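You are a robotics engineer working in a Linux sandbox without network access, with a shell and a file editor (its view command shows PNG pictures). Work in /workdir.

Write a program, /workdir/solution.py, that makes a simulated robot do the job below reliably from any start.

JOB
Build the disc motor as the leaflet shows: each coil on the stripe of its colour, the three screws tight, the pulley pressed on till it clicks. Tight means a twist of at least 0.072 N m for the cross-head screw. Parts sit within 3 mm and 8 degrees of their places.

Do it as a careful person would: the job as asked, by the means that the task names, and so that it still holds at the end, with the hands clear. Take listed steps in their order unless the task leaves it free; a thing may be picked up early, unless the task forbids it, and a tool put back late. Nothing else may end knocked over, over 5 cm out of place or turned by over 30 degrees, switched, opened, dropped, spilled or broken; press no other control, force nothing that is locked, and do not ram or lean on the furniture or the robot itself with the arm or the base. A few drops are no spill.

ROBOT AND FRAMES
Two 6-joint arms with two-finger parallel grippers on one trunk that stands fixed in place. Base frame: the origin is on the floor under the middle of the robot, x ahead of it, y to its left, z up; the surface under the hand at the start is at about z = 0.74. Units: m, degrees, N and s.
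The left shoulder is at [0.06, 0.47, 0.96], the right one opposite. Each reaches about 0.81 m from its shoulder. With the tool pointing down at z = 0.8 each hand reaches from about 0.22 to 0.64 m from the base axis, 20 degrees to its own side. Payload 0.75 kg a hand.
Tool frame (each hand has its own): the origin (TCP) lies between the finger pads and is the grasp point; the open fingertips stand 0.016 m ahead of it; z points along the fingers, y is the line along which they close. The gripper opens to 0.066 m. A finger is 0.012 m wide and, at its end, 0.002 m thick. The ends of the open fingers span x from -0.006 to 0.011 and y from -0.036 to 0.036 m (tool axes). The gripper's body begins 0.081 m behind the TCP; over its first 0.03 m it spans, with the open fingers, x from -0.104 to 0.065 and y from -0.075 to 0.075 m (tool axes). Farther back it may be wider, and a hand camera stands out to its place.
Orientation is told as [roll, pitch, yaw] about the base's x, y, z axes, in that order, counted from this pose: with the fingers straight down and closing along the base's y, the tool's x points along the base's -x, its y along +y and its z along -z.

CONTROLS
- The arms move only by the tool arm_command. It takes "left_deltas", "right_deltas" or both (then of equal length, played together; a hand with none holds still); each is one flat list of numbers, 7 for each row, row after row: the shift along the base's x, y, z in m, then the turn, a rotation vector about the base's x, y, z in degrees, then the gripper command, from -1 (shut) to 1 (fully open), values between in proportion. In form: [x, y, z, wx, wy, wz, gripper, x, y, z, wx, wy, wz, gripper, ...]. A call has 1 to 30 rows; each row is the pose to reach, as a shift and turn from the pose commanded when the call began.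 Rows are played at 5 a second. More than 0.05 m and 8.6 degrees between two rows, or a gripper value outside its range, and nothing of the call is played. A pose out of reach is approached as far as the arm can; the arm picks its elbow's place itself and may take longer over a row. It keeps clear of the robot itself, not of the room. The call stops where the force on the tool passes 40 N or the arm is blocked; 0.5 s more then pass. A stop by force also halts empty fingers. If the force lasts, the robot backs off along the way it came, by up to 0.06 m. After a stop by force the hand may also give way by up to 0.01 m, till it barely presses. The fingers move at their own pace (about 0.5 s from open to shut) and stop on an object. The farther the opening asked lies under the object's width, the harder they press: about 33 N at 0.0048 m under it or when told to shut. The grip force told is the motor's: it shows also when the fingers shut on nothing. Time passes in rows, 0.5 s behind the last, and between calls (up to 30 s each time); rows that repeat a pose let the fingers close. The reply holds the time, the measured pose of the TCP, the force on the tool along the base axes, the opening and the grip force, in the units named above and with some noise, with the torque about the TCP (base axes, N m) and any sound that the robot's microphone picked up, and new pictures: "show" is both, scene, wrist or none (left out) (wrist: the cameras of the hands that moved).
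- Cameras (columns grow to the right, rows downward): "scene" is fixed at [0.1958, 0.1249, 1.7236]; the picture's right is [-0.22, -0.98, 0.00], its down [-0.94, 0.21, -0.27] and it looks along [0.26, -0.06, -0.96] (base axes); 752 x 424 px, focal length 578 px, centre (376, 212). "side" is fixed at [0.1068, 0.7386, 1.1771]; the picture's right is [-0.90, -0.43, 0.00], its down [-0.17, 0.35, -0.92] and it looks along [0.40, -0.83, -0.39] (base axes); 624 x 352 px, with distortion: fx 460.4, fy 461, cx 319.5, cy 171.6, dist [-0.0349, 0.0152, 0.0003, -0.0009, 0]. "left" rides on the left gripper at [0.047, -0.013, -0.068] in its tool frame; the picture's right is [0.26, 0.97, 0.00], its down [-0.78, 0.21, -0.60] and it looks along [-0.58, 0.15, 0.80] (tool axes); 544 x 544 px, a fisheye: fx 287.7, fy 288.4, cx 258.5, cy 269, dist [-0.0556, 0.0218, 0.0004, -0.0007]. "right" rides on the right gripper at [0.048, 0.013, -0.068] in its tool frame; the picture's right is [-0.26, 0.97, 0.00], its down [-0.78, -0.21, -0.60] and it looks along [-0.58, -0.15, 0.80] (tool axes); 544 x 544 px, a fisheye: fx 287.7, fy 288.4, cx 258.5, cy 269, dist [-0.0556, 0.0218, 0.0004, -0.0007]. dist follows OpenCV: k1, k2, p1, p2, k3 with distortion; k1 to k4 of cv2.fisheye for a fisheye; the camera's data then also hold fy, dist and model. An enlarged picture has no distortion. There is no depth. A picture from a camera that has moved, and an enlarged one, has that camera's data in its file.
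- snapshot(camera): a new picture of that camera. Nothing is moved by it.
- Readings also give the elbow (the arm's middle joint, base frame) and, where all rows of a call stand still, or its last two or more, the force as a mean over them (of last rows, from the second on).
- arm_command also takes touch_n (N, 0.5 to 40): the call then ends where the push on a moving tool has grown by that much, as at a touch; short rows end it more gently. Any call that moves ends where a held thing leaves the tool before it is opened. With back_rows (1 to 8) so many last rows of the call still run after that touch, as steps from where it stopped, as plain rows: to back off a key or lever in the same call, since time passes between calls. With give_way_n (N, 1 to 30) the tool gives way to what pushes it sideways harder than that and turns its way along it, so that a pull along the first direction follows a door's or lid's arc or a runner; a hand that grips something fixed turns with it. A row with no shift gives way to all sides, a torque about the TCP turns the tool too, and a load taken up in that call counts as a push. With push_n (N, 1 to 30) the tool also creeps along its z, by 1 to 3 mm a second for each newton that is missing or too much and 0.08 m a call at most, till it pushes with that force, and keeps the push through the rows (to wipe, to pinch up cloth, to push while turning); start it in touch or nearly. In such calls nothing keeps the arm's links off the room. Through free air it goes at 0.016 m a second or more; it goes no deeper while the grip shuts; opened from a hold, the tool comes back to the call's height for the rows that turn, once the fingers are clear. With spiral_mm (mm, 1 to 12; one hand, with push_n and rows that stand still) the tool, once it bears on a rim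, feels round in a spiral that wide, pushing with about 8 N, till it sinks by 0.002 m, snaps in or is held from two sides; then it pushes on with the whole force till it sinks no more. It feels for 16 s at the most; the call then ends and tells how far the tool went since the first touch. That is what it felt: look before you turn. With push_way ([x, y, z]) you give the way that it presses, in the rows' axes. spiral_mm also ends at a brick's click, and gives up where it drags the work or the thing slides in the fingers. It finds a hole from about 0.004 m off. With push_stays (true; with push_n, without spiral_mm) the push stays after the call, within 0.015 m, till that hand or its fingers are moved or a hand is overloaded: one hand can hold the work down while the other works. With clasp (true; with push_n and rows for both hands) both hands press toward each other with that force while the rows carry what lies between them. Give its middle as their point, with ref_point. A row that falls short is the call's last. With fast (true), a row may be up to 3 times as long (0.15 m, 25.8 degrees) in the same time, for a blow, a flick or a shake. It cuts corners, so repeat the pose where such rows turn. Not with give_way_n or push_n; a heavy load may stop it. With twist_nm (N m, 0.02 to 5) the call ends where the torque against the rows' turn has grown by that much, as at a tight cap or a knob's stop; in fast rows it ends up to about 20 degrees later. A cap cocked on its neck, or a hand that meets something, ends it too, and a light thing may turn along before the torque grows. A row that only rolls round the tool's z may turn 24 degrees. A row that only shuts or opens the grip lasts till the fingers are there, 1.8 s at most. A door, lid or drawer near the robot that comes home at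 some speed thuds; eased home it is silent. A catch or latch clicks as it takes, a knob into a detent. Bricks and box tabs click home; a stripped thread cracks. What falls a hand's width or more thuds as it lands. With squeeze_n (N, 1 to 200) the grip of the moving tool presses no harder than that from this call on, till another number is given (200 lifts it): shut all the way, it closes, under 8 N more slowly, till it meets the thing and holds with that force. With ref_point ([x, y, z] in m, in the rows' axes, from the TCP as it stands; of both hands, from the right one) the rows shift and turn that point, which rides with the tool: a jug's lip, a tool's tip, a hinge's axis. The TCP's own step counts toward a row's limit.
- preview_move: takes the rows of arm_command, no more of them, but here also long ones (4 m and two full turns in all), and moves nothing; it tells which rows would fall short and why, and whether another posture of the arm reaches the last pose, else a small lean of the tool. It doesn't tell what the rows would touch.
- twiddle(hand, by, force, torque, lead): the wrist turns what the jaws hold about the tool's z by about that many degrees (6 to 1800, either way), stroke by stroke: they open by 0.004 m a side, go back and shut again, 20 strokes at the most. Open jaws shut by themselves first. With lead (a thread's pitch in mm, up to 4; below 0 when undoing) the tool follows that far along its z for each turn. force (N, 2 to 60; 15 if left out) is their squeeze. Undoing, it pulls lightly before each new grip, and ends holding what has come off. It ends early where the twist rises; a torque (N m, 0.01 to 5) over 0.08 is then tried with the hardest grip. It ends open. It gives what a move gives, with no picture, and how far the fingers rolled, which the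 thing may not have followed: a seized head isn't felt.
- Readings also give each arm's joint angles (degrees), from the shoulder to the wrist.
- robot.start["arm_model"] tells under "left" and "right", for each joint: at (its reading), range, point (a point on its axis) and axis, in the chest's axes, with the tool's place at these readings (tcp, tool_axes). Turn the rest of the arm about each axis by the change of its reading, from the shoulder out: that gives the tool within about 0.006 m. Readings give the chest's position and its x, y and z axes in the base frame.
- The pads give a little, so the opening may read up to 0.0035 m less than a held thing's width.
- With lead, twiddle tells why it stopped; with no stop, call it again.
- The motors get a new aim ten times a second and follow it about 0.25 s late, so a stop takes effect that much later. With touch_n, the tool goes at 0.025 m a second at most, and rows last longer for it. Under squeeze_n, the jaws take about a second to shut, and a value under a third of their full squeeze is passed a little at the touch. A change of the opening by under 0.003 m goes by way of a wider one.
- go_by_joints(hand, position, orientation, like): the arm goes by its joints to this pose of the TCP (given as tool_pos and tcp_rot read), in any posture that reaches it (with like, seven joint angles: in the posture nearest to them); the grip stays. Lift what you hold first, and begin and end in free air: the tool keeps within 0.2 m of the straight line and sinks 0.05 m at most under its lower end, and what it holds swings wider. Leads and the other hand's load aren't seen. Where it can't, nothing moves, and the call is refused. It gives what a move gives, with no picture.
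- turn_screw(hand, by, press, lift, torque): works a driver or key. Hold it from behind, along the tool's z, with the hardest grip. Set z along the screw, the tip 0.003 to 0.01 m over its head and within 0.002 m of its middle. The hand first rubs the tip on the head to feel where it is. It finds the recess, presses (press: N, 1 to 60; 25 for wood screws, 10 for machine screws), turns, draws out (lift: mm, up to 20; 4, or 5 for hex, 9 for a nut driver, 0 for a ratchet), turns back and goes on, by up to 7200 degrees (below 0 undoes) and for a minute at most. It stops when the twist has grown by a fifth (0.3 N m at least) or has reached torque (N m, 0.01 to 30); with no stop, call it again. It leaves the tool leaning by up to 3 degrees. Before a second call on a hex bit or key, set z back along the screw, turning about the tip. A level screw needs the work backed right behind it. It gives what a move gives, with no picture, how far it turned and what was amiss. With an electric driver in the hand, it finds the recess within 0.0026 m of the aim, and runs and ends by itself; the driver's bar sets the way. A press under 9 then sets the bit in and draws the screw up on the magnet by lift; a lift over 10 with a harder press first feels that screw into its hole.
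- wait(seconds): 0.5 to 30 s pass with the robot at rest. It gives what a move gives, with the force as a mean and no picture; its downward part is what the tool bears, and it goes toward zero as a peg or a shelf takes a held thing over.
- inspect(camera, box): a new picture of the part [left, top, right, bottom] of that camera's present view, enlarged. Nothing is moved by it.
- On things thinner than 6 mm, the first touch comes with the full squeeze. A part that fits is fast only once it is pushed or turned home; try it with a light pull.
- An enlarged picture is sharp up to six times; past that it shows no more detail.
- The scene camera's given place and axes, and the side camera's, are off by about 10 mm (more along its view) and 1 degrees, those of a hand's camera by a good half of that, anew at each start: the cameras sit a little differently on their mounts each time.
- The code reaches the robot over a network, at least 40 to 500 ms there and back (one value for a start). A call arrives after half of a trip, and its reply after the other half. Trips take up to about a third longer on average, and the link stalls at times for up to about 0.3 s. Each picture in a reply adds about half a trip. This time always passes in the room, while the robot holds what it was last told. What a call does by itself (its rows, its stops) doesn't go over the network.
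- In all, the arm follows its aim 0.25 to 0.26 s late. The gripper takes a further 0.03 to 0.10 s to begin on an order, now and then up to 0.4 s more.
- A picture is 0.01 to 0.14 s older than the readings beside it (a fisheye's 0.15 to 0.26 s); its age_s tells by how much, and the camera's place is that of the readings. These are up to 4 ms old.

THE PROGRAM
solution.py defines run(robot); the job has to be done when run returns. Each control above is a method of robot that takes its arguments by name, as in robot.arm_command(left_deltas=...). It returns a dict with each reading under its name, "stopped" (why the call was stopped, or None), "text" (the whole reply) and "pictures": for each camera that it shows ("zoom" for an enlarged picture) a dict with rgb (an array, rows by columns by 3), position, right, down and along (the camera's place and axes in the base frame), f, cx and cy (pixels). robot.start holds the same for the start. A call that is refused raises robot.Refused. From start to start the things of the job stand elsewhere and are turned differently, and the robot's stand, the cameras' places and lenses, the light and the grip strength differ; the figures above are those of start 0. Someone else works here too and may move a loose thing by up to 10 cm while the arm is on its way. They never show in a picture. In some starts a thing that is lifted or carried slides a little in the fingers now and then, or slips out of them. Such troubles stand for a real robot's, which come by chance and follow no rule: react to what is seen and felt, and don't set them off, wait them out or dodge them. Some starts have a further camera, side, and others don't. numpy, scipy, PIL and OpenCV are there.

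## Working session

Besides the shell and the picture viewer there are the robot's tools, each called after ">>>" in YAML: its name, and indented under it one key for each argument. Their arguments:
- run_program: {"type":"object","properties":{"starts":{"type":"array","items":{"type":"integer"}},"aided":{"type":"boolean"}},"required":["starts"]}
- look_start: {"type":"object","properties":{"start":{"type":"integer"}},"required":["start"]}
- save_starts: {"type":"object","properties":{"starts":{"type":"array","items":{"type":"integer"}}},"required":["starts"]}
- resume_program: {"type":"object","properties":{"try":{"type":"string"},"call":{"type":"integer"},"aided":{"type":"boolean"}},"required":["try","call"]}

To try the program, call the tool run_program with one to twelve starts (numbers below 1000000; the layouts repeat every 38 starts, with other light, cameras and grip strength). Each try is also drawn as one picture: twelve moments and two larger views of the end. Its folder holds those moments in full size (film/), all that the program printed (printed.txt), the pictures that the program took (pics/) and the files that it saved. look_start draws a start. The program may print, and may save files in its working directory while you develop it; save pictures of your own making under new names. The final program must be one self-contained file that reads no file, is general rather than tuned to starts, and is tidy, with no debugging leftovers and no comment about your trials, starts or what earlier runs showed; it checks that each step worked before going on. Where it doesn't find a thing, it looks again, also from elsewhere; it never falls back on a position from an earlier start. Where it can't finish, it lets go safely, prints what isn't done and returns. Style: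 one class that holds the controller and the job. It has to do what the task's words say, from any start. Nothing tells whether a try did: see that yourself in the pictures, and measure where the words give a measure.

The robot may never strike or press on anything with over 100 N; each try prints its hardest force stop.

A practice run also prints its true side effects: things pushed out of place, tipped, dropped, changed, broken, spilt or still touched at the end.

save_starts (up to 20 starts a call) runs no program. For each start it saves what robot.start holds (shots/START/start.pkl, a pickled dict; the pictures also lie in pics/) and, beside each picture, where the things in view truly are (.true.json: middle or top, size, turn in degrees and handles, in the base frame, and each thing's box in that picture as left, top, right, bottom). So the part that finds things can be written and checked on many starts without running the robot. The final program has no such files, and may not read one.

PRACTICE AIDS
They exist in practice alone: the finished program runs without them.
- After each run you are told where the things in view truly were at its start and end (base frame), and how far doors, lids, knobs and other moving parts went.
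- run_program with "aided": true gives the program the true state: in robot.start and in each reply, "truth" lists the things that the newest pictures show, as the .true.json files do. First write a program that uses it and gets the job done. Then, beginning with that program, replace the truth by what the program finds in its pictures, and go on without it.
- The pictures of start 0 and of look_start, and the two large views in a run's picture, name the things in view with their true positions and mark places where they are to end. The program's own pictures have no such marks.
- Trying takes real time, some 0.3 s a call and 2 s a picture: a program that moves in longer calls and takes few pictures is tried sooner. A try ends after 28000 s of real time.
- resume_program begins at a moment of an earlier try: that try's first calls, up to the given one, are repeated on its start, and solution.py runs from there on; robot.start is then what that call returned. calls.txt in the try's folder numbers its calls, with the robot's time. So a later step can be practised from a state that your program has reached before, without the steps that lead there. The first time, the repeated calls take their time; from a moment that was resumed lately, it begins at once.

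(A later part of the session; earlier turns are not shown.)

>>> run_program:
  starts: [1,22,5,9,16,11,20,21,0,13,10,19]
  aided: true

```text
start 1: the program ran to its end; ended at 119 s after 39 calls; force stops 0; side effects: none; picture: runs/032_start1/film.png
truly, at the start (base frame, m): red coil middle [0.598, -0.107, 0.755], turned -47.0 degrees; yellow coil middle [0.529, 0.207, 0.749], turned -85.0 degrees; blue coil middle [0.6, 0.012, 0.755], turned 17.0 degrees; red coil middle [0.513, 0.103, 0.758], turned -94.0 degrees; yellow coil middle [0.614, 0.093, 0.753], turned 93.0 degrees; blue coil middle [0.358, 0.001, 0.758], turned -94.0 degrees; ball bearing middle [0.415, -0.055, 0.761], turned -90.0 degrees; ball bearing middle [0.355, -0.055, 0.761], turned -90.0 degrees; black magnet rotor middle [0.421, 0.1, 0.791], turned -180.0 degrees; brass spacer sleeve middle [0.428, -0.303, 0.755], turned 77.0 degrees; three-armed end plate middle [0.521, -0.36, 0.768], turned -90.0 degrees; cross-head screw middle [0.316, -0.308, 0.759], turned 175.0 degrees; cross-head screw middle [0.397, -0.02, 0.759], turned -72.0 degrees; orange pulley middle [0.292, -0.031, 0.748], turned -89.0 degrees; stubby screwdriver middle [0.365, -0.409, 0.797], turned -84.0 degrees; motor base middle [0.471, -0.17, 0.78], turned -90.0 degrees
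truly, at the end (base frame, m): red coil middle [0.598, -0.107, 0.755], turned -47.0 degrees; yellow coil middle [0.529, 0.207, 0.749], turned -85.0 degrees; blue coil middle [0.6, 0.012, 0.755], turned 17.0 degrees; red coil middle [0.513, 0.103, 0.758], turned -94.0 degrees; yellow coil middle [0.614, 0.093, 0.753], turned 93.0 degrees; blue coil middle [0.358, 0.001, 0.758], turned -94.0 degrees; ball bearing middle [0.415, -0.055, 0.761], turned -90.0 degrees; ball bearing middle [0.355, -0.055, 0.761], turned -90.0 degrees; black magnet rotor middle [0.421, 0.1, 0.791], turned -180.0 degrees; brass spacer sleeve middle [0.428, -0.303, 0.755], turned 77.0 degrees; three-armed end plate middle [0.521, -0.36, 0.768], turned -90.0 degrees; cross-head screw middle [0.575, -0.214, 0.759], turned 25.0 degrees; cross-head screw middle [0.316, -0.308, 0.759], turned 175.0 degrees; cross-head screw middle [0.397, -0.02, 0.759], turned -72.0 degrees; orange pulley middle [0.292, -0.031, 0.748], turned -89.0 degrees; stubby screwdriver middle [0.365, -0.409, 0.797], turned -84.0 degrees
Traceback (most recent call last):
  File "solution.py", line 2167, in run
    experiment(d)
    ~~~~~~~~~~^^^
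  File "solution.py", line 2194, in experiment
    d.complete(d.steps[4])
    ~~~~~~~~~~^^^^^^^^^^^^
  File "solution.py", line 2058, in complete
    self.advance(slots)
    ~~~~~~~~~~~~^^^^^^^
  File "solution.py", line 2147, in advance
    return MotorBuilder.advance(self, slots)
           ~~~~~~~~~~~~~~~~~~~~^^^^^^^^^^^^^
  File "solution.py", line 2048, in advance
    if self.take(plan):
       ~~~~~~~~~^^^^^^
  File "solution.py", line 1600, in take
    self.glide(arm, shifted(tool, UP * 0.5), opening=plan.take.opening)
    ~~~~~~~~~~^^^^^^^^^^^^^^^^^^^^^^^^^^^^^^^^^^^^^^^^^^^^^^^^^^^^^^^^^
  File "solution.py", line 1173, in glide
    return self.play(arm, self.eased(arm, self.line(arm, goal), pace), **options)
           ~~~~~~~~~^^^^^^^^^^^^^^^^^^^^^^^^^^^^^^^^^^^^^^^^^^^^^^^^^^^^^^^^^^^^^
  File "solution.py", line 1143, in play
    way, aims = np.zeros(6), [arm.aim] * (opening != arm.opening)
                             ~~~~~~~~~~^~~~~~~~~~~~~~~~~~~~~~~~~~
TypeError: can't multiply sequence by non-int of type 'numpy.bool'
real 356 cpu 52 robot 119 calls 39

start 22: the program ran to its end; ended at 133 s after 39 calls; force stops 0; side effects: none; picture: runs/032_start22/film.png
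truly, at the start (base frame, m): red coil middle [0.292, 0.079, 0.749], turned -150.0 degrees; yellow coil middle [0.553, 0.098, 0.749], turned -164.0 degrees; blue coil middle [0.599, -0.195, 0.756], turned 167.0 degrees; red coil middle [0.323, -0.234, 0.758], turned -42.0 degrees; yellow coil middle [0.604, 0.069, 0.749], turned 3.0 degrees; blue coil middle [0.409, 0.09, 0.749], turned -30.0 degrees; ball bearing middle [0.415, -0.105, 0.761], turned -90.0 degrees; ball bearing middle [0.355, -0.105, 0.761], turned -90.0 degrees; black magnet rotor middle [0.39, -0.005, 0.798], turned -90.0 degrees; brass spacer sleeve middle [0.44, -0.436, 0.755], turned -53.0 degrees; three-armed end plate middle [0.521, -0.41, 0.768], turned -90.0 degrees; cross-head screw middle [0.428, -0.484, 0.759], turned 53.0 degrees; cross-head screw middle [0.481, -0.127, 0.759], turned 75.0 degrees; cross-head screw middle [0.299, -0.324, 0.743], turned 92.0 degrees; orange pulley middle [0.331, -0.392, 0.757], turned -90.0 degrees; stubby screwdriver middle [0.365, -0.459, 0.797], turned -84.0 degrees
truly, at the end (base frame, m): red coil middle [0.292, 0.079, 0.749], turned -150.0 degrees; yellow coil middle [0.553, 0.098, 0.749], turned -164.0 degrees; blue coil middle [0.599, -0.195, 0.756], turned 167.0 degrees; red coil middle [0.323, -0.234, 0.758], turned -42.0 degrees; yellow coil middle [0.604, 0.069, 0.749], turned 3.0 degrees; blue coil middle [0.409, 0.09, 0.749], turned -30.0 degrees; ball bearing middle [0.415, -0.105, 0.761], turned -90.0 degrees; ball bearing middle [0.355, -0.105, 0.761], turned -90.0 degrees; black magnet rotor middle [0.39, -0.005, 0.798], turned -90.0 degrees; brass spacer sleeve middle [0.44, -0.436, 0.755], turned -53.0 degrees; three-armed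 end plate middle [0.521, -0.41, 0.768], turned -90.0 degrees; cross-head screw middle [0.428, -0.484, 0.759], turned 53.0 degrees; cross-head screw middle [0.481, -0.127, 0.759], turned 75.0 degrees; orange pulley middle [0.331, -0.392, 0.757], turned -90.0 degrees; stubby screwdriver middle [0.365, -0.459, 0.797], turned -84.0 degrees; motor base middle [0.471, -0.22, 0.78], turned -90.0 degrees
Traceback (most recent call last):
  File "solution.py", line 2167, in run
    experiment(d)
    ~~~~~~~~~~^^^
  File "solution.py", line 2194, in experiment
    d.complete(d.steps[4])
    ~~~~~~~~~~^^^^^^^^^^^^
  File "solution.py", line 2058, in complete
    self.advance(slots)
    ~~~~~~~~~~~~^^^^^^^
  File "solution.py", line 2147, in advance
    return MotorBuilder.advance(self, slots)
           ~~~~~~~~~~~~~~~~~~~~^^^^^^^^^^^^^
  File "solution.py", line 2048, in advance
    if self.take(plan):
       ~~~~~~~~~^^^^^^
  File "solution.py", line 1600, in take
    self.glide(arm, shifted(tool, UP * 0.5), opening=plan.take.opening)
    ~~~~~~~~~~^^^^^^^^^^^^^^^^^^^^^^^^^^^^^^^^^^^^^^^^^^^^^^^^^^^^^^^^^
  File "solution.py", line 1173, in glide
    return self.play(arm, self.eased(arm, self.line(arm, goal), pace), **options)
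           ~~~~~~~~~^^^^^^^^^^^^^^^^^^^^^^^^^^^^^^^^^^^^^^^^^^^^^^^^^^^^^^^^^^^^^
  File "solution.py", line 1143, in play
    way, aims = np.zeros(6), [arm.aim] * (opening != arm.opening)
                             ~~~~~~~~~~^~~~~~~~~~~~~~~~~~~~~~~~~~
TypeError: can't multiply sequence by non-int of type 'numpy.bool'
real 347 cpu 47 robot 132 calls 39

start 5: the program ran to its end; ended at 114 s after 39 calls; force stops 0; side effects: none; picture: runs/032_start5/film.png
truly, at the start (base frame, m): red coil middle [0.558, 0.163, 0.758], turned -104.0 degrees; yellow coil middle [0.652, -0.135, 0.754], turned -104.0 degrees; blue coil middle [0.44, -0.236, 0.758], turned 81.0 degrees; red coil middle [0.648, 0.168, 0.755], turned 74.0 degrees; yellow coil middle [0.649, -0.078, 0.755], turned -57.0 degrees; blue coil middle [0.39, 0.084, 0.758], turned 138.0 degrees; ball bearing middle [0.465, -0.005, 0.761], turned -90.0 degrees; ball bearing middle [0.405, -0.005, 0.761], turned -90.0 degrees; black magnet rotor middle [0.437, 0.186, 0.782], turned -105.0 degrees; brass spacer sleeve middle [0.536, 0.046, 0.755], turned 97.0 degrees; three-armed end plate middle [0.571, -0.31, 0.768], turned -90.0 degrees; cross-head screw middle [0.462, -0.272, 0.759], turned 157.0 degrees; cross-head screw middle [0.341, -0.296, 0.75], turned -14.0 degrees; cross-head screw middle [0.468, -0.305, 0.759], turned -147.0 degrees; orange pulley middle [0.351, -0.072, 0.754], turned -175.0 degrees; stubby screwdriver middle [0.415, -0.359, 0.797], turned -84.0 degrees
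truly, at the end (base frame, m): red coil middle [0.558, 0.163, 0.758], turned -104.0 degrees; yellow coil middle [0.652, -0.135, 0.754], turned -104.0 degrees; blue coil middle [0.44, -0.236, 0.758], turned 81.0 degrees; red coil middle [0.648, 0.168, 0.755], turned 74.0 degrees; yellow coil middle [0.649, -0.078, 0.755], turned -57.0 degrees; blue coil middle [0.39, 0.084, 0.758], turned 138.0 degrees; ball bearing middle [0.465, -0.005, 0.761], turned -90.0 degrees; ball bearing middle [0.405, -0.005, 0.761], turned -90.0 degrees; black magnet rotor middle [0.437, 0.186, 0.782], turned -105.0 degrees; brass spacer sleeve middle [0.536, 0.046, 0.755], turned 97.0 degrees; three-armed end plate middle [0.571, -0.31, 0.768], turned -90.0 degrees; cross-head screw middle [0.341, -0.296, 0.75], turned -14.0 degrees; orange pulley middle [0.351, -0.072, 0.754], turned -175.0 degrees; motor base middle [0.521, -0.12, 0.78], turned -90.0 degrees; motor leaflet middle [0.791, -0.193, 0.873], turned -87.0 degrees; motor kit board middle [0.5, -0.12, 0.766], turned -90.0 degrees
Traceback (most recent call last):
  File "solution.py", line 2167, in run
    experiment(d)
    ~~~~~~~~~~^^^
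  File "solution.py", line 2192, in experiment
    d.complete([slot for slot in d.steps[1] if slot.kind is COILS[YELLOW]])
    ~~~~~~~~~~^^^^^^^^^^^^^^^^^^^^^^^^^^^^^^^^^^^^^^^^^^^^^^^^^^^^^^^^^^^^^
  File "solution.py", line 2058, in complete
    self.advance(slots)
    ~~~~~~~~~~~~^^^^^^^
  File "solution.py", line 2147, in advance
    return MotorBuilder.advance(self, slots)
           ~~~~~~~~~~~~~~~~~~~~^^^^^^^^^^^^^
  File "solution.py", line 2048, in advance
    if self.take(plan):
       ~~~~~~~~~^^^^^^
  File "solution.py", line 1600, in take
    self.glide(arm, shifted(tool, UP * 0.5), opening=plan.take.opening)
    ~~~~~~~~~~^^^^^^^^^^^^^^^^^^^^^^^^^^^^^^^^^^^^^^^^^^^^^^^^^^^^^^^^^
  File "solution.py", line 1173, in glide
    return self.play(arm, self.eased(arm, self.line(arm, goal), pace), **options)
           ~~~~~~~~~^^^^^^^^^^^^^^^^^^^^^^^^^^^^^^^^^^^^^^^^^^^^^^^^^^^^^^^^^^^^^
  File "solution.py", line 1143, in play
    way, aims = np.zeros(6), [arm.aim] * (opening != arm.opening)
                             ~~~~~~~~~~^~~~~~~~~~~~~~~~~~~~~~~~~~
TypeError: can't multiply sequence by non-int of type 'numpy.bool'
real 352 cpu 55 robot 113 calls 39

start 9: the program ran to its end; ended at 120 s after 38 calls; force stops 0; side effects: none; picture: runs/032_start9/film.png
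truly, at the start (base frame, m): red coil middle [0.531, 0.204, 0.758], turned 58.0 degrees; yellow coil middle [0.559, 0.151, 0.758], turned -51.0 degrees; blue coil middle [0.652, 0.293, 0.749], turned 95.0 degrees; red coil middle [0.3, 0.146, 0.754], turned 99.0 degrees; yellow coil middle [0.563, 0.295, 0.758], turned 107.0 degrees; blue coil middle [0.301, 0.048, 0.755], turned 0.0 degrees; ball bearing middle [0.415, 0.145, 0.761], turned -90.0 degrees; ball bearing middle [0.355, 0.145, 0.761], turned -90.0 degrees; black magnet rotor middle [0.378, 0.267, 0.791], turned -46.0 degrees; brass spacer sleeve middle [0.325, -0.155, 0.755], turned 174.0 degrees; three-armed end plate middle [0.521, -0.16, 0.768], turned -90.0 degrees; cross-head screw middle [0.438, -0.211, 0.759], turned 103.0 degrees; cross-head screw middle [0.311, 0.001, 0.759], turned -62.0 degrees; cross-head screw middle [0.446, -0.25, 0.759], turned 52.0 degrees; orange pulley middle [0.425, -0.1, 0.757], turned -13.0 degrees; stubby screwdriver middle [0.365, -0.208, 0.797], turned -84.0 degrees
truly, at the end (base frame, m): red coil middle [0.531, 0.204, 0.758], turned 58.0 degrees; yellow coil middle [0.559, 0.151, 0.758], turned -51.0 degrees; blue coil middle [0.652, 0.293, 0.749], turned 95.0 degrees; red coil middle [0.3, 0.146, 0.754], turned 99.0 degrees; yellow coil middle [0.563, 0.295, 0.758], turned 107.0 degrees; blue coil middle [0.301, 0.048, 0.755], turned 0.0 degrees; ball bearing middle [0.415, 0.145, 0.761], turned -90.0 degrees; ball bearing middle [0.355, 0.145, 0.761], turned -90.0 degrees; black magnet rotor middle [0.378, 0.267, 0.791], turned -46.0 degrees; brass spacer sleeve middle [0.325, -0.155, 0.755], turned 174.0 degrees; three-armed end plate middle [0.521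, -0.16, 0.768], turned -90.0 degrees; cross-head screw middle [0.438, -0.211, 0.759], turned 103.0 degrees; cross-head screw middle [0.311, 0.001, 0.759], turned -62.0 degrees; cross-head screw middle [0.446, -0.25, 0.759], turned 52.0 degrees; orange pulley middle [0.425, -0.1, 0.757], turned -13.0 degrees; stubby screwdriver middle [0.365, -0.208, 0.797], turned -84.0 degrees
Traceback (most recent call last):
  File "solution.py", line 2167, in run
    experiment(d)
    ~~~~~~~~~~^^^
  File "solution.py", line 2194, in experiment
    d.complete(d.steps[4])
    ~~~~~~~~~~^^^^^^^^^^^^
  File "solution.py", line 2058, in complete
    self.advance(slots)
    ~~~~~~~~~~~~^^^^^^^
  File "solution.py", line 2147, in advance
    return MotorBuilder.advance(self, slots)
           ~~~~~~~~~~~~~~~~~~~~^^^^^^^^^^^^^
  File "solution.py", line 2048, in advance
    if self.take(plan):
       ~~~~~~~~~^^^^^^
  File "solution.py", line 1600, in take
    self.glide(arm, shifted(tool, UP * 0.5), opening=plan.take.opening)
    ~~~~~~~~~~^^^^^^^^^^^^^^^^^^^^^^^^^^^^^^^^^^^^^^^^^^^^^^^^^^^^^^^^^
  File "solution.py", line 1173, in glide
    return self.play(arm, self.eased(arm, self.line(arm, goal), pace), **options)
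           ~~~~~~~~~^^^^^^^^^^^^^^^^^^^^^^^^^^^^^^^^^^^^^^^^^^^^^^^^^^^^^^^^^^^^^
  File "solution.py", line 1143, in play
    way, aims = np.zeros(6), [arm.aim] * (opening != arm.opening)
                             ~~~~~~~~~~^~~~~~~~~~~~~~~~~~~~~~~~~~
TypeError: can't multiply sequence by non-int of type 'numpy.bool'
real 359 cpu 44 robot 119 calls 38

start 16: the program ran to its end; ended at 111 s after 39 calls; force stops 0; side effects: none; picture: runs/032_start16/film.png
truly, at the start (base frame, m): red coil middle [0.503, 0.166, 0.749], turned -25.0 degrees; yellow coil middle [0.448, -0.05, 0.758], turned 79.0 degrees; blue coil middle [0.286, -0.192, 0.758], turned -40.0 degrees; red coil middle [0.539, 0.061, 0.758], turned 3.0 degrees; yellow coil middle [0.43, 0.169, 0.749], turned 51.0 degrees; blue coil middle [0.561, -0.019, 0.753], turned 168.0 degrees; ball bearing middle [0.365, -0.055, 0.761], turned -90.0 degrees; ball bearing middle [0.305, -0.055, 0.761], turned -90.0 degrees; black magnet rotor middle [0.315, 0.088, 0.791], turned -159.0 degrees; brass spacer sleeve middle [0.404, -0.435, 0.755], turned 99.0 degrees; three-armed end plate middle [0.471, -0.36, 0.768], turned -90.0 degrees; cross-head screw middle [0.535, -0.181, 0.759], turned -74.0 degrees; cross-head screw middle [0.362, 0.001, 0.759], turned 4.0 degrees; orange pulley middle [0.348, -0.354, 0.757], turned -179.0 degrees; motor base middle [0.421, -0.17, 0.78], turned -90.0 degrees; motor kit board middle [0.4, -0.17, 0.766], turned -90.0 degrees
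truly, at the end (base frame, m): red coil middle [0.503, 0.166, 0.749], turned -25.0 degrees; yellow coil middle [0.448, -0.05, 0.758], turned 79.0 degrees; blue coil middle [0.286, -0.192, 0.758], turned -40.0 degrees; red coil middle [0.539, 0.061, 0.758], turned 3.0 degrees; yellow coil middle [0.43, 0.169, 0.749], turned 51.0 degrees; blue coil middle [0.561, -0.019, 0.753], turned 168.0 degrees; ball bearing middle [0.365, -0.055, 0.761], turned -90.0 degrees; ball bearing middle [0.305, -0.055, 0.761], turned -90.0 degrees; black magnet rotor middle [0.315, 0.088, 0.791], turned -159.0 degrees; brass spacer sleeve middle [0.404, -0.435, 0.755], turned 99.0 degrees; three-armed end plate middle [0.471, -0.36, 0.768], turned -90.0 degrees; cross-head screw middle [0.535, -0.181, 0.759], turned -74.0 degrees; cross-head screw middle [0.362, 0.001, 0.759], turned 4.0 degrees; cross-head screw middle [0.526, -0.275, 0.759], turned -106.0 degrees; orange pulley middle [0.348, -0.354, 0.757], turned -179.0 degrees; stubby screwdriver middle [0.315, -0.409, 0.797], turned -84.0 degrees
Traceback (most recent call last):
  File "solution.py", line 2167, in run
    experiment(d)
    ~~~~~~~~~~^^^
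  File "solution.py", line 2194, in experiment
    d.complete(d.steps[4])
    ~~~~~~~~~~^^^^^^^^^^^^
  File "solution.py", line 2058, in complete
    self.advance(slots)
    ~~~~~~~~~~~~^^^^^^^
  File "solution.py", line 2147, in advance
    return MotorBuilder.advance(self, slots)
           ~~~~~~~~~~~~~~~~~~~~^^^^^^^^^^^^^
  File "solution.py", line 2048, in advance
    if self.take(plan):
       ~~~~~~~~~^^^^^^
  File "solution.py", line 1600, in take
    self.glide(arm, shifted(tool, UP * 0.5), opening=plan.take.opening)
    ~~~~~~~~~~^^^^^^^^^^^^^^^^^^^^^^^^^^^^^^^^^^^^^^^^^^^^^^^^^^^^^^^^^
  File "solution.py", line 1173, in glide
    return self.play(arm, self.eased(arm, self.line(arm, goal), pace), **options)
           ~~~~~~~~~^^^^^^^^^^^^^^^^^^^^^^^^^^^^^^^^^^^^^^^^^^^^^^^^^^^^^^^^^^^^^
  File "solution.py", line 1143, in play
    way, aims = np.zeros(6), [arm.aim] * (opening != arm.opening)
                             ~~~~~~~~~~^~~~~~~~~~~~~~~~~~~~~~~~~~
TypeError: can't multiply sequence by non-int of type 'numpy.bool'
real 311 cpu 44 robot 111 calls 39

start 11: the program ran to its end; ended at 114 s after 39 calls; force stops 0; side effects: none; picture: runs/032_start11/film.png
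truly, at the start (base frame, m): red coil middle [0.49, 0.148, 0.758], turned -74.0 degrees; yellow coil middle [0.55, 0.137, 0.758], turned 134.0 degrees; blue coil middle [0.29, -0.052, 0.749], turned -48.0 degrees; red coil middle [0.583, 0.247, 0.749], turned 96.0 degrees; yellow coil middle [0.626, 0.215, 0.749], turned -1.0 degrees; blue coil middle [0.599, -0.121, 0.755], turned -69.0 degrees; ball bearing middle [0.415, 0.045, 0.761], turned -90.0 degrees; ball bearing middle [0.355, 0.045, 0.761], turned -90.0 degrees; black magnet rotor middle [0.444, 0.249, 0.782], turned -48.0 degrees; brass spacer sleeve middle [0.3, -0.243, 0.749], turned 89.0 degrees; three-armed end plate middle [0.521, -0.26, 0.768], turned -90.0 degrees; cross-head screw middle [0.603, -0.026, 0.75], turned 113.0 degrees; cross-head screw middle [0.397, -0.207, 0.759], turned 25.0 degrees; cross-head screw middle [0.292, -0.138, 0.75], turned 178.0 degrees; orange pulley middle [0.291, 0.075, 0.748], turned -49.0 degrees; stubby screwdriver middle [0.365, -0.309, 0.797], turned -84.0 degrees
truly, at the end (base frame, m): red coil middle [0.49, 0.148, 0.758], turned -74.0 degrees; yellow coil middle [0.55, 0.137, 0.758], turned 134.0 degrees; blue coil middle [0.29, -0.052, 0.749], turned -48.0 degrees; red coil middle [0.583, 0.247, 0.749], turned 96.0 degrees; yellow coil middle [0.626, 0.215, 0.749], turned -1.0 degrees; blue coil middle [0.599, -0.121, 0.755], turned -69.0 degrees; ball bearing middle [0.415, 0.045, 0.761], turned -90.0 degrees; ball bearing middle [0.355, 0.045, 0.761], turned -90.0 degrees; black magnet rotor middle [0.444, 0.249, 0.782], turned -48.0 degrees; brass spacer sleeve middle [0.3, -0.243, 0.749], turned 89.0 degrees; three-armed end plate middle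 [0.521, -0.26, 0.768], turned -90.0 degrees; cross-head screw middle [0.603, -0.026, 0.75], turned 113.0 degrees; cross-head screw middle [0.397, -0.207, 0.759], turned 25.0 degrees; cross-head screw middle [0.292, -0.138, 0.75], turned 178.0 degrees; orange pulley middle [0.291, 0.075, 0.748], turned -49.0 degrees; stubby screwdriver middle [0.365, -0.309, 0.797], turned -84.0 degrees
Traceback (most recent call last):
  File "solution.py", line 2167, in run
    experiment(d)
    ~~~~~~~~~~^^^
  File "solution.py", line 2194, in experiment
    d.complete(d.steps[4])
    ~~~~~~~~~~^^^^^^^^^^^^
  File "solution.py", line 2058, in complete
    self.advance(slots)
    ~~~~~~~~~~~~^^^^^^^
  File "solution.py", line 2147, in advance
    return MotorBuilder.advance(self, slots)
           ~~~~~~~~~~~~~~~~~~~~^^^^^^^^^^^^^
  File "solution.py", line 2048, in advance
    if self.take(plan):
       ~~~~~~~~~^^^^^^
  File "solution.py", line 1600, in take
    self.glide(arm, shifted(tool, UP * 0.5), opening=plan.take.opening)
    ~~~~~~~~~~^^^^^^^^^^^^^^^^^^^^^^^^^^^^^^^^^^^^^^^^^^^^^^^^^^^^^^^^^
  File "solution.py", line 1173, in glide
    return self.play(arm, self.eased(arm, self.line(arm, goal), pace), **options)
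           ~~~~~~~~~^^^^^^^^^^^^^^^^^^^^^^^^^^^^^^^^^^^^^^^^^^^^^^^^^^^^^^^^^^^^^
  File "solution.py", line 1143, in play
    way, aims = np.zeros(6), [arm.aim] * (opening != arm.opening)
                             ~~~~~~~~~~^~~~~~~~~~~~~~~~~~~~~~~~~~
TypeError: can't multiply sequence by non-int of type 'numpy.bool'
real 317 cpu 39 robot 114 calls 39

start 20: the program ran to its end; ended at 118 s after 39 calls; force stops 0; side effects: none; picture: runs/032_start20/film.png
truly, at the start (base frame, m): red coil middle [0.567, 0.254, 0.749], turned -124.0 degrees; yellow coil middle [0.292, 0.049, 0.749], turned 118.0 degrees; blue coil middle [0.587, 0.012, 0.758], turned 103.0 degrees; red coil middle [0.299, 0.143, 0.754], turned 54.0 degrees; yellow coil middle [0.408, 0.24, 0.749], turned 7.0 degrees; blue coil middle [0.615, 0.118, 0.753], turned 174.0 degrees; ball bearing middle [0.415, 0.045, 0.761], turned -90.0 degrees; ball bearing middle [0.355, 0.045, 0.761], turned -90.0 degrees; black magnet rotor middle [0.39, 0.145, 0.798], turned -90.0 degrees; brass spacer sleeve middle [0.6, -0.045, 0.75], turned 173.0 degrees; three-armed end plate middle [0.521, -0.26, 0.768], turned -90.0 degrees; cross-head screw middle [0.586, -0.076, 0.759], turned 44.0 degrees; cross-head screw middle [0.292, -0.215, 0.75], turned -39.0 degrees; cross-head screw middle [0.302, -0.157, 0.75], turned 125.0 degrees; orange pulley middle [0.347, -0.041, 0.757], turned -13.0 degrees; stubby screwdriver middle [0.365, -0.309, 0.797], turned -84.0 degrees
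truly, at the end (base frame, m): red coil middle [0.567, 0.254, 0.749], turned -124.0 degrees; yellow coil middle [0.292, 0.049, 0.749], turned 118.0 degrees; blue coil middle [0.587, 0.012, 0.758], turned 103.0 degrees; red coil middle [0.299, 0.143, 0.754], turned 54.0 degrees; yellow coil middle [0.408, 0.24, 0.749], turned 7.0 degrees; blue coil middle [0.615, 0.118, 0.753], turned 174.0 degrees; ball bearing middle [0.415, 0.045, 0.761], turned -90.0 degrees; ball bearing middle [0.355, 0.045, 0.761], turned -90.0 degrees; black magnet rotor middle [0.39, 0.145, 0.798], turned -90.0 degrees; brass spacer sleeve middle [0.6, -0.045, 0.75], turned 173.0 degrees; three-armed end plate middle [0.521, -0.26, 0.768], turned -90.0 degrees; cross-head screw middle [0.586, -0.076, 0.759], turned 44.0 degrees; cross-head screw middle [0.302, -0.157, 0.75], turned 125.0 degrees; orange pulley middle [0.347, -0.041, 0.757], turned -13.0 degrees; motor kit board middle [0.45, -0.07, 0.766], turned -90.0 degrees; motor base middle [0.471, -0.07, 0.78], turned -90.0 degrees
Traceback (most recent call last):
  File "solution.py", line 2167, in run
    experiment(d)
    ~~~~~~~~~~^^^
  File "solution.py", line 2202, in experiment
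    for k in (0, 2, 3, 4, 6, 7): d.complete(d.steps[k])
                                 ~~~~~~~~~~^^^^^^^^^^^^
  File "solution.py", line 2058, in complete
    self.advance(slots)
    ~~~~~~~~~~~~^^^^^^^
  File "solution.py", line 2147, in advance
    return MotorBuilder.advance(self, slots)
           ~~~~~~~~~~~~~~~~~~~~^^^^^^^^^^^^^
  File "solution.py", line 2048, in advance
    if self.take(plan):
       ~~~~~~~~~^^^^^^
  File "solution.py", line 1600, in take
    self.glide(arm, shifted(tool, UP * 0.5), opening=plan.take.opening)
    ~~~~~~~~~~^^^^^^^^^^^^^^^^^^^^^^^^^^^^^^^^^^^^^^^^^^^^^^^^^^^^^^^^^
  File "solution.py", line 1173, in glide
    return self.play(arm, self.eased(arm, self.line(arm, goal), pace), **options)
           ~~~~~~~~~^^^^^^^^^^^^^^^^^^^^^^^^^^^^^^^^^^^^^^^^^^^^^^^^^^^^^^^^^^^^^
  File "solution.py", line 1143, in play
    way, aims = np.zeros(6), [arm.aim] * (opening != arm.opening)
                             ~~~~~~~~~~^~~~~~~~~~~~~~~~~~~~~~~~~~
TypeError: can't multiply sequence by non-int of type 'numpy.bool'
real 303 cpu 42 robot 118 calls 39

start 21: the program ran to its end; ended at 121 s after 39 calls; force stops 0; side effects: none; picture: runs/032_start21/film.png
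truly, at the start (base frame, m): red coil middle [0.586, 0.077, 0.758], turned 69.0 degrees; yellow coil middle [0.479, 0.091, 0.758], turned -159.0 degrees; blue coil middle [0.502, -0.016, 0.758], turned -79.0 degrees; red coil middle [0.312, 0.05, 0.758], turned -20.0 degrees; yellow coil middle [0.617, -0.2, 0.753], turned -133.0 degrees; blue coil middle [0.525, 0.226, 0.749], turned 178.0 degrees; ball bearing middle [0.415, -0.005, 0.761], turned -90.0 degrees; ball bearing middle [0.355, -0.005, 0.761], turned -90.0 degrees; black magnet rotor middle [0.344, 0.164, 0.791], turned -124.0 degrees; brass spacer sleeve middle [0.278, -0.006, 0.746], turned -34.0 degrees; three-armed end plate middle [0.521, -0.31, 0.768], turned -90.0 degrees; cross-head screw middle [0.576, -0.214, 0.759], turned 158.0 degrees; cross-head screw middle [0.406, -0.34, 0.759], turned -32.0 degrees; cross-head screw middle [0.34, -0.288, 0.759], turned 87.0 degrees; orange pulley middle [0.596, -0.084, 0.755], turned -132.0 degrees; stubby screwdriver middle [0.365, -0.359, 0.797], turned -83.0 degrees
truly, at the end (base frame, m): red coil middle [0.586, 0.077, 0.758], turned 69.0 degrees; yellow coil middle [0.479, 0.091, 0.758], turned -159.0 degrees; blue coil middle [0.502, -0.016, 0.758], turned -79.0 degrees; red coil middle [0.312, 0.05, 0.758], turned -20.0 degrees; yellow coil middle [0.617, -0.2, 0.753], turned -133.0 degrees; blue coil middle [0.525, 0.226, 0.749], turned 178.0 degrees; ball bearing middle [0.415, -0.005, 0.761], turned -90.0 degrees; ball bearing middle [0.355, -0.005, 0.761], turned -90.0 degrees; black magnet rotor middle [0.344, 0.164, 0.791], turned -124.0 degrees; brass spacer sleeve middle [0.278, -0.006, 0.746], turned -34.0 degrees; three-armed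 end plate middle [0.521, -0.31, 0.768], turned -90.0 degrees; cross-head screw middle [0.576, -0.214, 0.759], turned 158.0 degrees; cross-head screw middle [0.34, -0.288, 0.759], turned 87.0 degrees; orange pulley middle [0.596, -0.084, 0.755], turned -132.0 degrees; motor kit board middle [0.45, -0.12, 0.766], turned -90.0 degrees; motor base middle [0.471, -0.12, 0.78], turned -90.0 degrees
Traceback (most recent call last):
  File "solution.py", line 2167, in run
    experiment(d)
    ~~~~~~~~~~^^^
  File "solution.py", line 2202, in experiment
    for k in (0, 2, 3, 4, 6, 7): d.complete(d.steps[k])
                                 ~~~~~~~~~~^^^^^^^^^^^^
  File "solution.py", line 2058, in complete
    self.advance(slots)
    ~~~~~~~~~~~~^^^^^^^
  File "solution.py", line 2147, in advance
    return MotorBuilder.advance(self, slots)
           ~~~~~~~~~~~~~~~~~~~~^^^^^^^^^^^^^
  File "solution.py", line 2048, in advance
    if self.take(plan):
       ~~~~~~~~~^^^^^^
  File "solution.py", line 1600, in take
    self.glide(arm, shifted(tool, UP * 0.5), opening=plan.take.opening)
    ~~~~~~~~~~^^^^^^^^^^^^^^^^^^^^^^^^^^^^^^^^^^^^^^^^^^^^^^^^^^^^^^^^^
  File "solution.py", line 1173, in glide
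    return self.play(arm, self.eased(arm, self.line(arm, goal), pace), **options)
           ~~~~~~~~~^^^^^^^^^^^^^^^^^^^^^^^^^^^^^^^^^^^^^^^^^^^^^^^^^^^^^^^^^^^^^
  File "solution.py", line 1143, in play
    way, aims = np.zeros(6), [arm.aim] * (opening != arm.opening)
                             ~~~~~~~~~~^~~~~~~~~~~~~~~~~~~~~~~~~~
TypeError: can't multiply sequence by non-int of type 'numpy.bool'
real 369 cpu 44 robot 120 calls 39

start 0: the program ran to its end; ended at 111 s after 39 calls; force stops 0; side effects: none; picture: runs/032_start0/film.png
truly, at the start (base frame, m): red coil middle [0.55, 0.313, 0.749], turned 163.0 degrees; yellow coil middle [0.492, 0.144, 0.758], turned -88.0 degrees; blue coil middle [0.392, -0.222, 0.758], turned -176.0 degrees; red coil middle [0.6, 0.035, 0.755], turned -7.0 degrees; yellow coil middle [0.599, -0.107, 0.755], turned 131.0 degrees; blue coil middle [0.311, 0.073, 0.758], turned 60.0 degrees; ball bearing middle [0.415, 0.045, 0.761], turned -90.0 degrees; ball bearing middle [0.355, 0.045, 0.761], turned -90.0 degrees; black magnet rotor middle [0.376, 0.202, 0.791], turned 127.0 degrees; brass spacer sleeve middle [0.506, 0.229, 0.749], turned -176.0 degrees; three-armed end plate middle [0.521, -0.26, 0.768], turned -90.0 degrees; cross-head screw middle [0.416, -0.325, 0.759], turned 27.0 degrees; cross-head screw middle [0.32, -0.211, 0.759], turned 21.0 degrees; cross-head screw middle [0.292, -0.244, 0.75], turned 2.0 degrees; orange pulley middle [0.507, 0.046, 0.757], turned -35.0 degrees; motor kit board middle [0.45, -0.07, 0.766], turned -90.0 degrees
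truly, at the end (base frame, m): red coil middle [0.55, 0.313, 0.749], turned 163.0 degrees; yellow coil middle [0.492, 0.144, 0.758], turned -88.0 degrees; blue coil middle [0.392, -0.222, 0.758], turned -176.0 degrees; red coil middle [0.6, 0.035, 0.755], turned -7.0 degrees; yellow coil middle [0.599, -0.107, 0.755], turned 131.0 degrees; blue coil middle [0.311, 0.073, 0.758], turned 60.0 degrees; ball bearing middle [0.415, 0.045, 0.761], turned -90.0 degrees; ball bearing middle [0.355, 0.045, 0.761], turned -90.0 degrees; black magnet rotor middle [0.376, 0.202, 0.791], turned 127.0 degrees; brass spacer sleeve middle [0.506, 0.229, 0.749], turned -176.0 degrees; three-armed end plate middle [0.521, -0.26, 0.768], turned -90.0 degrees; cross-head screw middle [0.416, -0.325, 0.759], turned 27.0 degrees; cross-head screw middle [0.32, -0.211, 0.759], turned 21.0 degrees; cross-head screw middle [0.292, -0.244, 0.75], turned 2.0 degrees; orange pulley middle [0.507, 0.046, 0.757], turned -35.0 degrees; motor kit board middle [0.45, -0.07, 0.766], turned -90.0 degrees
Traceback (most recent call last):
  File "solution.py", line 2167, in run
    experiment(d)
    ~~~~~~~~~~^^^
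  File "solution.py", line 2202, in experiment
    for k in (0, 2, 3, 4, 6, 7): d.complete(d.steps[k])
                                 ~~~~~~~~~~^^^^^^^^^^^^
  File "solution.py", line 2058, in complete
    self.advance(slots)
    ~~~~~~~~~~~~^^^^^^^
  File "solution.py", line 2147, in advance
    return MotorBuilder.advance(self, slots)
           ~~~~~~~~~~~~~~~~~~~~^^^^^^^^^^^^^
  File "solution.py", line 2048, in advance
    if self.take(plan):
       ~~~~~~~~~^^^^^^
  File "solution.py", line 1600, in take
    self.glide(arm, shifted(tool, UP * 0.5), opening=plan.take.opening)
    ~~~~~~~~~~^^^^^^^^^^^^^^^^^^^^^^^^^^^^^^^^^^^^^^^^^^^^^^^^^^^^^^^^^
  File "solution.py", line 1173, in glide
    return self.play(arm, self.eased(arm, self.line(arm, goal), pace), **options)
           ~~~~~~~~~^^^^^^^^^^^^^^^^^^^^^^^^^^^^^^^^^^^^^^^^^^^^^^^^^^^^^^^^^^^^^
  File "solution.py", line 1143, in play
    way, aims = np.zeros(6), [arm.aim] * (opening != arm.opening)
                             ~~~~~~~~~~^~~~~~~~~~~~~~~~~~~~~~~~~~
TypeError: can't multiply sequence by non-int of type 'numpy.bool'
real 353 cpu 46 robot 111 calls 39

start 13: the program ran to its end; ended at 113 s after 39 calls; force stops 0; side effects: none; picture: runs/032_start13/film.png
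truly, at the start (base frame, m): red coil middle [0.552, 0.146, 0.758], turned -9.0 degrees; yellow coil middle [0.445, 0.234, 0.749], turned 179.0 degrees; blue coil middle [0.335, -0.135, 0.758], turned -28.0 degrees; red coil middle [0.298, 0.119, 0.754], turned 83.0 degrees; yellow coil middle [0.577, 0.211, 0.758], turned 142.0 degrees; blue coil middle [0.417, 0.105, 0.758], turned 117.0 degrees; ball bearing middle [0.415, 0.045, 0.761], turned -90.0 degrees; ball bearing middle [0.355, 0.045, 0.761], turned -90.0 degrees; black magnet rotor middle [0.358, 0.217, 0.78], turned 93.0 degrees; brass spacer sleeve middle [0.545, 0.104, 0.755], turned -12.0 degrees; three-armed end plate middle [0.521, -0.26, 0.768], turned -90.0 degrees; cross-head screw middle [0.294, -0.03, 0.75], turned 120.0 degrees; cross-head screw middle [0.417, -0.249, 0.759], turned -16.0 degrees; cross-head screw middle [0.319, -0.199, 0.759], turned -18.0 degrees; orange pulley middle [0.334, -0.251, 0.757], turned -164.0 degrees; stubby screwdriver middle [0.365, -0.309, 0.797], turned -83.0 degrees
truly, at the end (base frame, m): red coil middle [0.552, 0.146, 0.758], turned -9.0 degrees; yellow coil middle [0.445, 0.234, 0.749], turned 179.0 degrees; blue coil middle [0.335, -0.135, 0.758], turned -28.0 degrees; red coil middle [0.298, 0.119, 0.754], turned 83.0 degrees; yellow coil middle [0.577, 0.211, 0.758], turned 142.0 degrees; blue coil middle [0.417, 0.105, 0.758], turned 117.0 degrees; ball bearing middle [0.415, 0.045, 0.761], turned -90.0 degrees; ball bearing middle [0.355, 0.045, 0.761], turned -90.0 degrees; black magnet rotor middle [0.358, 0.217, 0.78], turned 93.0 degrees; brass spacer sleeve middle [0.545, 0.104, 0.755], turned -12.0 degrees; three-armed end plate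 middle [0.521, -0.26, 0.768], turned -90.0 degrees; cross-head screw middle [0.294, -0.03, 0.75], turned 120.0 degrees; cross-head screw middle [0.417, -0.249, 0.759], turned -16.0 degrees; cross-head screw middle [0.319, -0.199, 0.759], turned -18.0 degrees; orange pulley middle [0.334, -0.251, 0.757], turned -164.0 degrees; motor kit board middle [0.45, -0.07, 0.766], turned -90.0 degrees
Traceback (most recent call last):
  File "solution.py", line 2167, in run
    experiment(d)
    ~~~~~~~~~~^^^
  File "solution.py", line 2202, in experiment
    for k in (0, 2, 3, 4, 6, 7): d.complete(d.steps[k])
                                 ~~~~~~~~~~^^^^^^^^^^^^
  File "solution.py", line 2058, in complete
    self.advance(slots)
    ~~~~~~~~~~~~^^^^^^^
  File "solution.py", line 2147, in advance
    return MotorBuilder.advance(self, slots)
           ~~~~~~~~~~~~~~~~~~~~^^^^^^^^^^^^^
  File "solution.py", line 2048, in advance
    if self.take(plan):
       ~~~~~~~~~^^^^^^
  File "solution.py", line 1600, in take
    self.glide(arm, shifted(tool, UP * 0.5), opening=plan.take.opening)
    ~~~~~~~~~~^^^^^^^^^^^^^^^^^^^^^^^^^^^^^^^^^^^^^^^^^^^^^^^^^^^^^^^^^
  File "solution.py", line 1173, in glide
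    return self.play(arm, self.eased(arm, self.line(arm, goal), pace), **options)
           ~~~~~~~~~^^^^^^^^^^^^^^^^^^^^^^^^^^^^^^^^^^^^^^^^^^^^^^^^^^^^^^^^^^^^^
  File "solution.py", line 1143, in play
    way, aims = np.zeros(6), [arm.aim] * (opening != arm.opening)
                             ~~~~~~~~~~^~~~~~~~~~~~~~~~~~~~~~~~~~
TypeError: can't multiply sequence by non-int of type 'numpy.bool'
real 377 cpu 52 robot 113 calls 39

start 10: the program ran to its end; ended at 117 s after 39 calls; force stops 0; side effects: none; picture: runs/032_start10/film.png
truly, at the start (base frame, m): red coil middle [0.426, 0.137, 0.749], turned -88.0 degrees; yellow coil middle [0.563, -0.012, 0.758], turned 104.0 degrees; blue coil middle [0.32, -0.269, 0.758], turned -3.0 degrees; red coil middle [0.605, -0.109, 0.753], turned -91.0 degrees; yellow coil middle [0.314, -0.147, 0.758], turned -84.0 degrees; blue coil middle [0.34, 0.132, 0.749], turned -145.0 degrees; ball bearing middle [0.415, -0.055, 0.761], turned -90.0 degrees; ball bearing middle [0.355, -0.055, 0.761], turned -90.0 degrees; black magnet rotor middle [0.51, 0.163, 0.782], turned -11.0 degrees; brass spacer sleeve middle [0.409, 0.014, 0.755], turned -19.0 degrees; three-armed end plate middle [0.521, -0.36, 0.768], turned -90.0 degrees; cross-head screw middle [0.376, -0.351, 0.759], turned 9.0 degrees; cross-head screw middle [0.314, -0.181, 0.759], turned -148.0 degrees; cross-head screw middle [0.318, -0.402, 0.759], turned -54.0 degrees; orange pulley middle [0.336, 0.05, 0.757], turned -75.0 degrees; stubby screwdriver middle [0.365, -0.409, 0.797], turned -84.0 degrees
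truly, at the end (base frame, m): red coil middle [0.426, 0.137, 0.749], turned -88.0 degrees; yellow coil middle [0.563, -0.012, 0.758], turned 104.0 degrees; blue coil middle [0.32, -0.269, 0.758], turned -3.0 degrees; red coil middle [0.605, -0.109, 0.753], turned -91.0 degrees; yellow coil middle [0.314, -0.147, 0.758], turned -84.0 degrees; blue coil middle [0.34, 0.132, 0.749], turned -145.0 degrees; ball bearing middle [0.415, -0.055, 0.761], turned -90.0 degrees; ball bearing middle [0.355, -0.055, 0.761], turned -90.0 degrees; black magnet rotor middle [0.51, 0.163, 0.782], turned -11.0 degrees; brass spacer sleeve middle [0.409, 0.014, 0.755], turned -19.0 degrees; three-armed end plate middle [0.521, -0.36, 0.768], turned -90.0 degrees; cross-head screw middle [0.376, -0.351, 0.759], turned 9.0 degrees; orange pulley middle [0.336, 0.05, 0.757], turned -75.0 degrees; motor kit board middle [0.45, -0.17, 0.766], turned -90.0 degrees; motor base middle [0.471, -0.17, 0.78], turned -90.0 degrees; stubby screwdriver middle [0.365, -0.409, 0.797], turned -84.0 degrees
Traceback (most recent call last):
  File "solution.py", line 2167, in run
    experiment(d)
    ~~~~~~~~~~^^^
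  File "solution.py", line 2202, in experiment
    for k in (0, 2, 3, 4, 6, 7): d.complete(d.steps[k])
                                 ~~~~~~~~~~^^^^^^^^^^^^
  File "solution.py", line 2058, in complete
    self.advance(slots)
    ~~~~~~~~~~~~^^^^^^^
  File "solution.py", line 2147, in advance
    return MotorBuilder.advance(self, slots)
           ~~~~~~~~~~~~~~~~~~~~^^^^^^^^^^^^^
  File "solution.py", line 2048, in advance
    if self.take(plan):
       ~~~~~~~~~^^^^^^
  File "solution.py", line 1600, in take
    self.glide(arm, shifted(tool, UP * 0.5), opening=plan.take.opening)
    ~~~~~~~~~~^^^^^^^^^^^^^^^^^^^^^^^^^^^^^^^^^^^^^^^^^^^^^^^^^^^^^^^^^
  File "solution.py", line 1173, in glide
    return self.play(arm, self.eased(arm, self.line(arm, goal), pace), **options)
           ~~~~~~~~~^^^^^^^^^^^^^^^^^^^^^^^^^^^^^^^^^^^^^^^^^^^^^^^^^^^^^^^^^^^^^
  File "solution.py", line 1143, in play
    way, aims = np.zeros(6), [arm.aim] * (opening != arm.opening)
                             ~~~~~~~~~~^~~~~~~~~~~~~~~~~~~~~~~~~~
TypeError: can't multiply sequence by non-int of type 'numpy.bool'
real 357 cpu 55 robot 117 calls 39

start 19: the program ran to its end; ended at 115 s after 39 calls; force stops 0; side effects: none; picture: runs/032_start19/film.png
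truly, at the start (base frame, m): red coil middle [0.479, 0.038, 0.758], turned 29.0 degrees; yellow coil middle [0.568, 0.091, 0.758], turned 88.0 degrees; blue coil middle [0.302, -0.233, 0.755], turned -6.0 degrees; red coil middle [0.347, 0.075, 0.758], turned -13.0 degrees; yellow coil middle [0.583, 0.192, 0.753], turned 6.0 degrees; blue coil middle [0.506, 0.124, 0.758], turned 104.0 degrees; ball bearing middle [0.415, -0.005, 0.761], turned -90.0 degrees; ball bearing middle [0.355, -0.005, 0.761], turned -90.0 degrees; black magnet rotor middle [0.424, 0.157, 0.791], turned 93.0 degrees; brass spacer sleeve middle [0.297, -0.043, 0.749], turned 90.0 degrees; three-armed end plate middle [0.521, -0.31, 0.768], turned -90.0 degrees; cross-head screw middle [0.378, -0.271, 0.759], turned 159.0 degrees; cross-head screw middle [0.505, -0.396, 0.759], turned -180.0 degrees; cross-head screw middle [0.433, -0.285, 0.759], turned 153.0 degrees; orange pulley middle [0.312, -0.105, 0.757], turned -146.0 degrees; stubby screwdriver middle [0.365, -0.358, 0.797], turned -83.0 degrees
truly, at the end (base frame, m): red coil middle [0.479, 0.038, 0.758], turned 29.0 degrees; yellow coil middle [0.568, 0.091, 0.758], turned 88.0 degrees; blue coil middle [0.302, -0.233, 0.755], turned -6.0 degrees; red coil middle [0.347, 0.075, 0.758], turned -13.0 degrees; yellow coil middle [0.583, 0.192, 0.753], turned 6.0 degrees; blue coil middle [0.506, 0.124, 0.758], turned 104.0 degrees; ball bearing middle [0.415, -0.005, 0.761], turned -90.0 degrees; ball bearing middle [0.355, -0.005, 0.761], turned -90.0 degrees; black magnet rotor middle [0.424, 0.157, 0.791], turned 93.0 degrees; brass spacer sleeve middle [0.297, -0.043, 0.749], turned 90.0 degrees; three-armed end plate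 middle [0.521, -0.31, 0.768], turned -90.0 degrees; cross-head screw middle [0.505, -0.396, 0.759], turned -180.0 degrees; cross-head screw middle [0.433, -0.285, 0.759], turned 153.0 degrees; orange pulley middle [0.312, -0.105, 0.757], turned -146.0 degrees; motor kit board middle [0.45, -0.12, 0.766], turned -90.0 degrees; motor base middle [0.471, -0.12, 0.78], turned -90.0 degrees
Traceback (most recent call last):
  File "solution.py", line 2167, in run
    experiment(d)
    ~~~~~~~~~~^^^
  File "solution.py", line 2202, in experiment
    for k in (0, 2, 3, 4, 6, 7): d.complete(d.steps[k])
                                 ~~~~~~~~~~^^^^^^^^^^^^
  File "solution.py", line 2058, in complete
    self.advance(slots)
    ~~~~~~~~~~~~^^^^^^^
  File "solution.py", line 2147, in advance
    return MotorBuilder.advance(self, slots)
           ~~~~~~~~~~~~~~~~~~~~^^^^^^^^^^^^^
  File "solution.py", line 2048, in advance
    if self.take(plan):
       ~~~~~~~~~^^^^^^
  File "solution.py", line 1600, in take
    self.glide(arm, shifted(tool, UP * 0.5), opening=plan.take.opening)
    ~~~~~~~~~~^^^^^^^^^^^^^^^^^^^^^^^^^^^^^^^^^^^^^^^^^^^^^^^^^^^^^^^^^
  File "solution.py", line 1173, in glide
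    return self.play(arm, self.eased(arm, self.line(arm, goal), pace), **options)
           ~~~~~~~~~^^^^^^^^^^^^^^^^^^^^^^^^^^^^^^^^^^^^^^^^^^^^^^^^^^^^^^^^^^^^^
  File "solution.py", line 1143, in play
    way, aims = np.zeros(6), [arm.aim] * (opening != arm.opening)
                             ~~~~~~~~~~^~~~~~~~~~~~~~~~~~~~~~~~~~
TypeError: can't multiply sequence by non-int of type 'numpy.bool'
real 380 cpu 52 robot 115 calls 39
```

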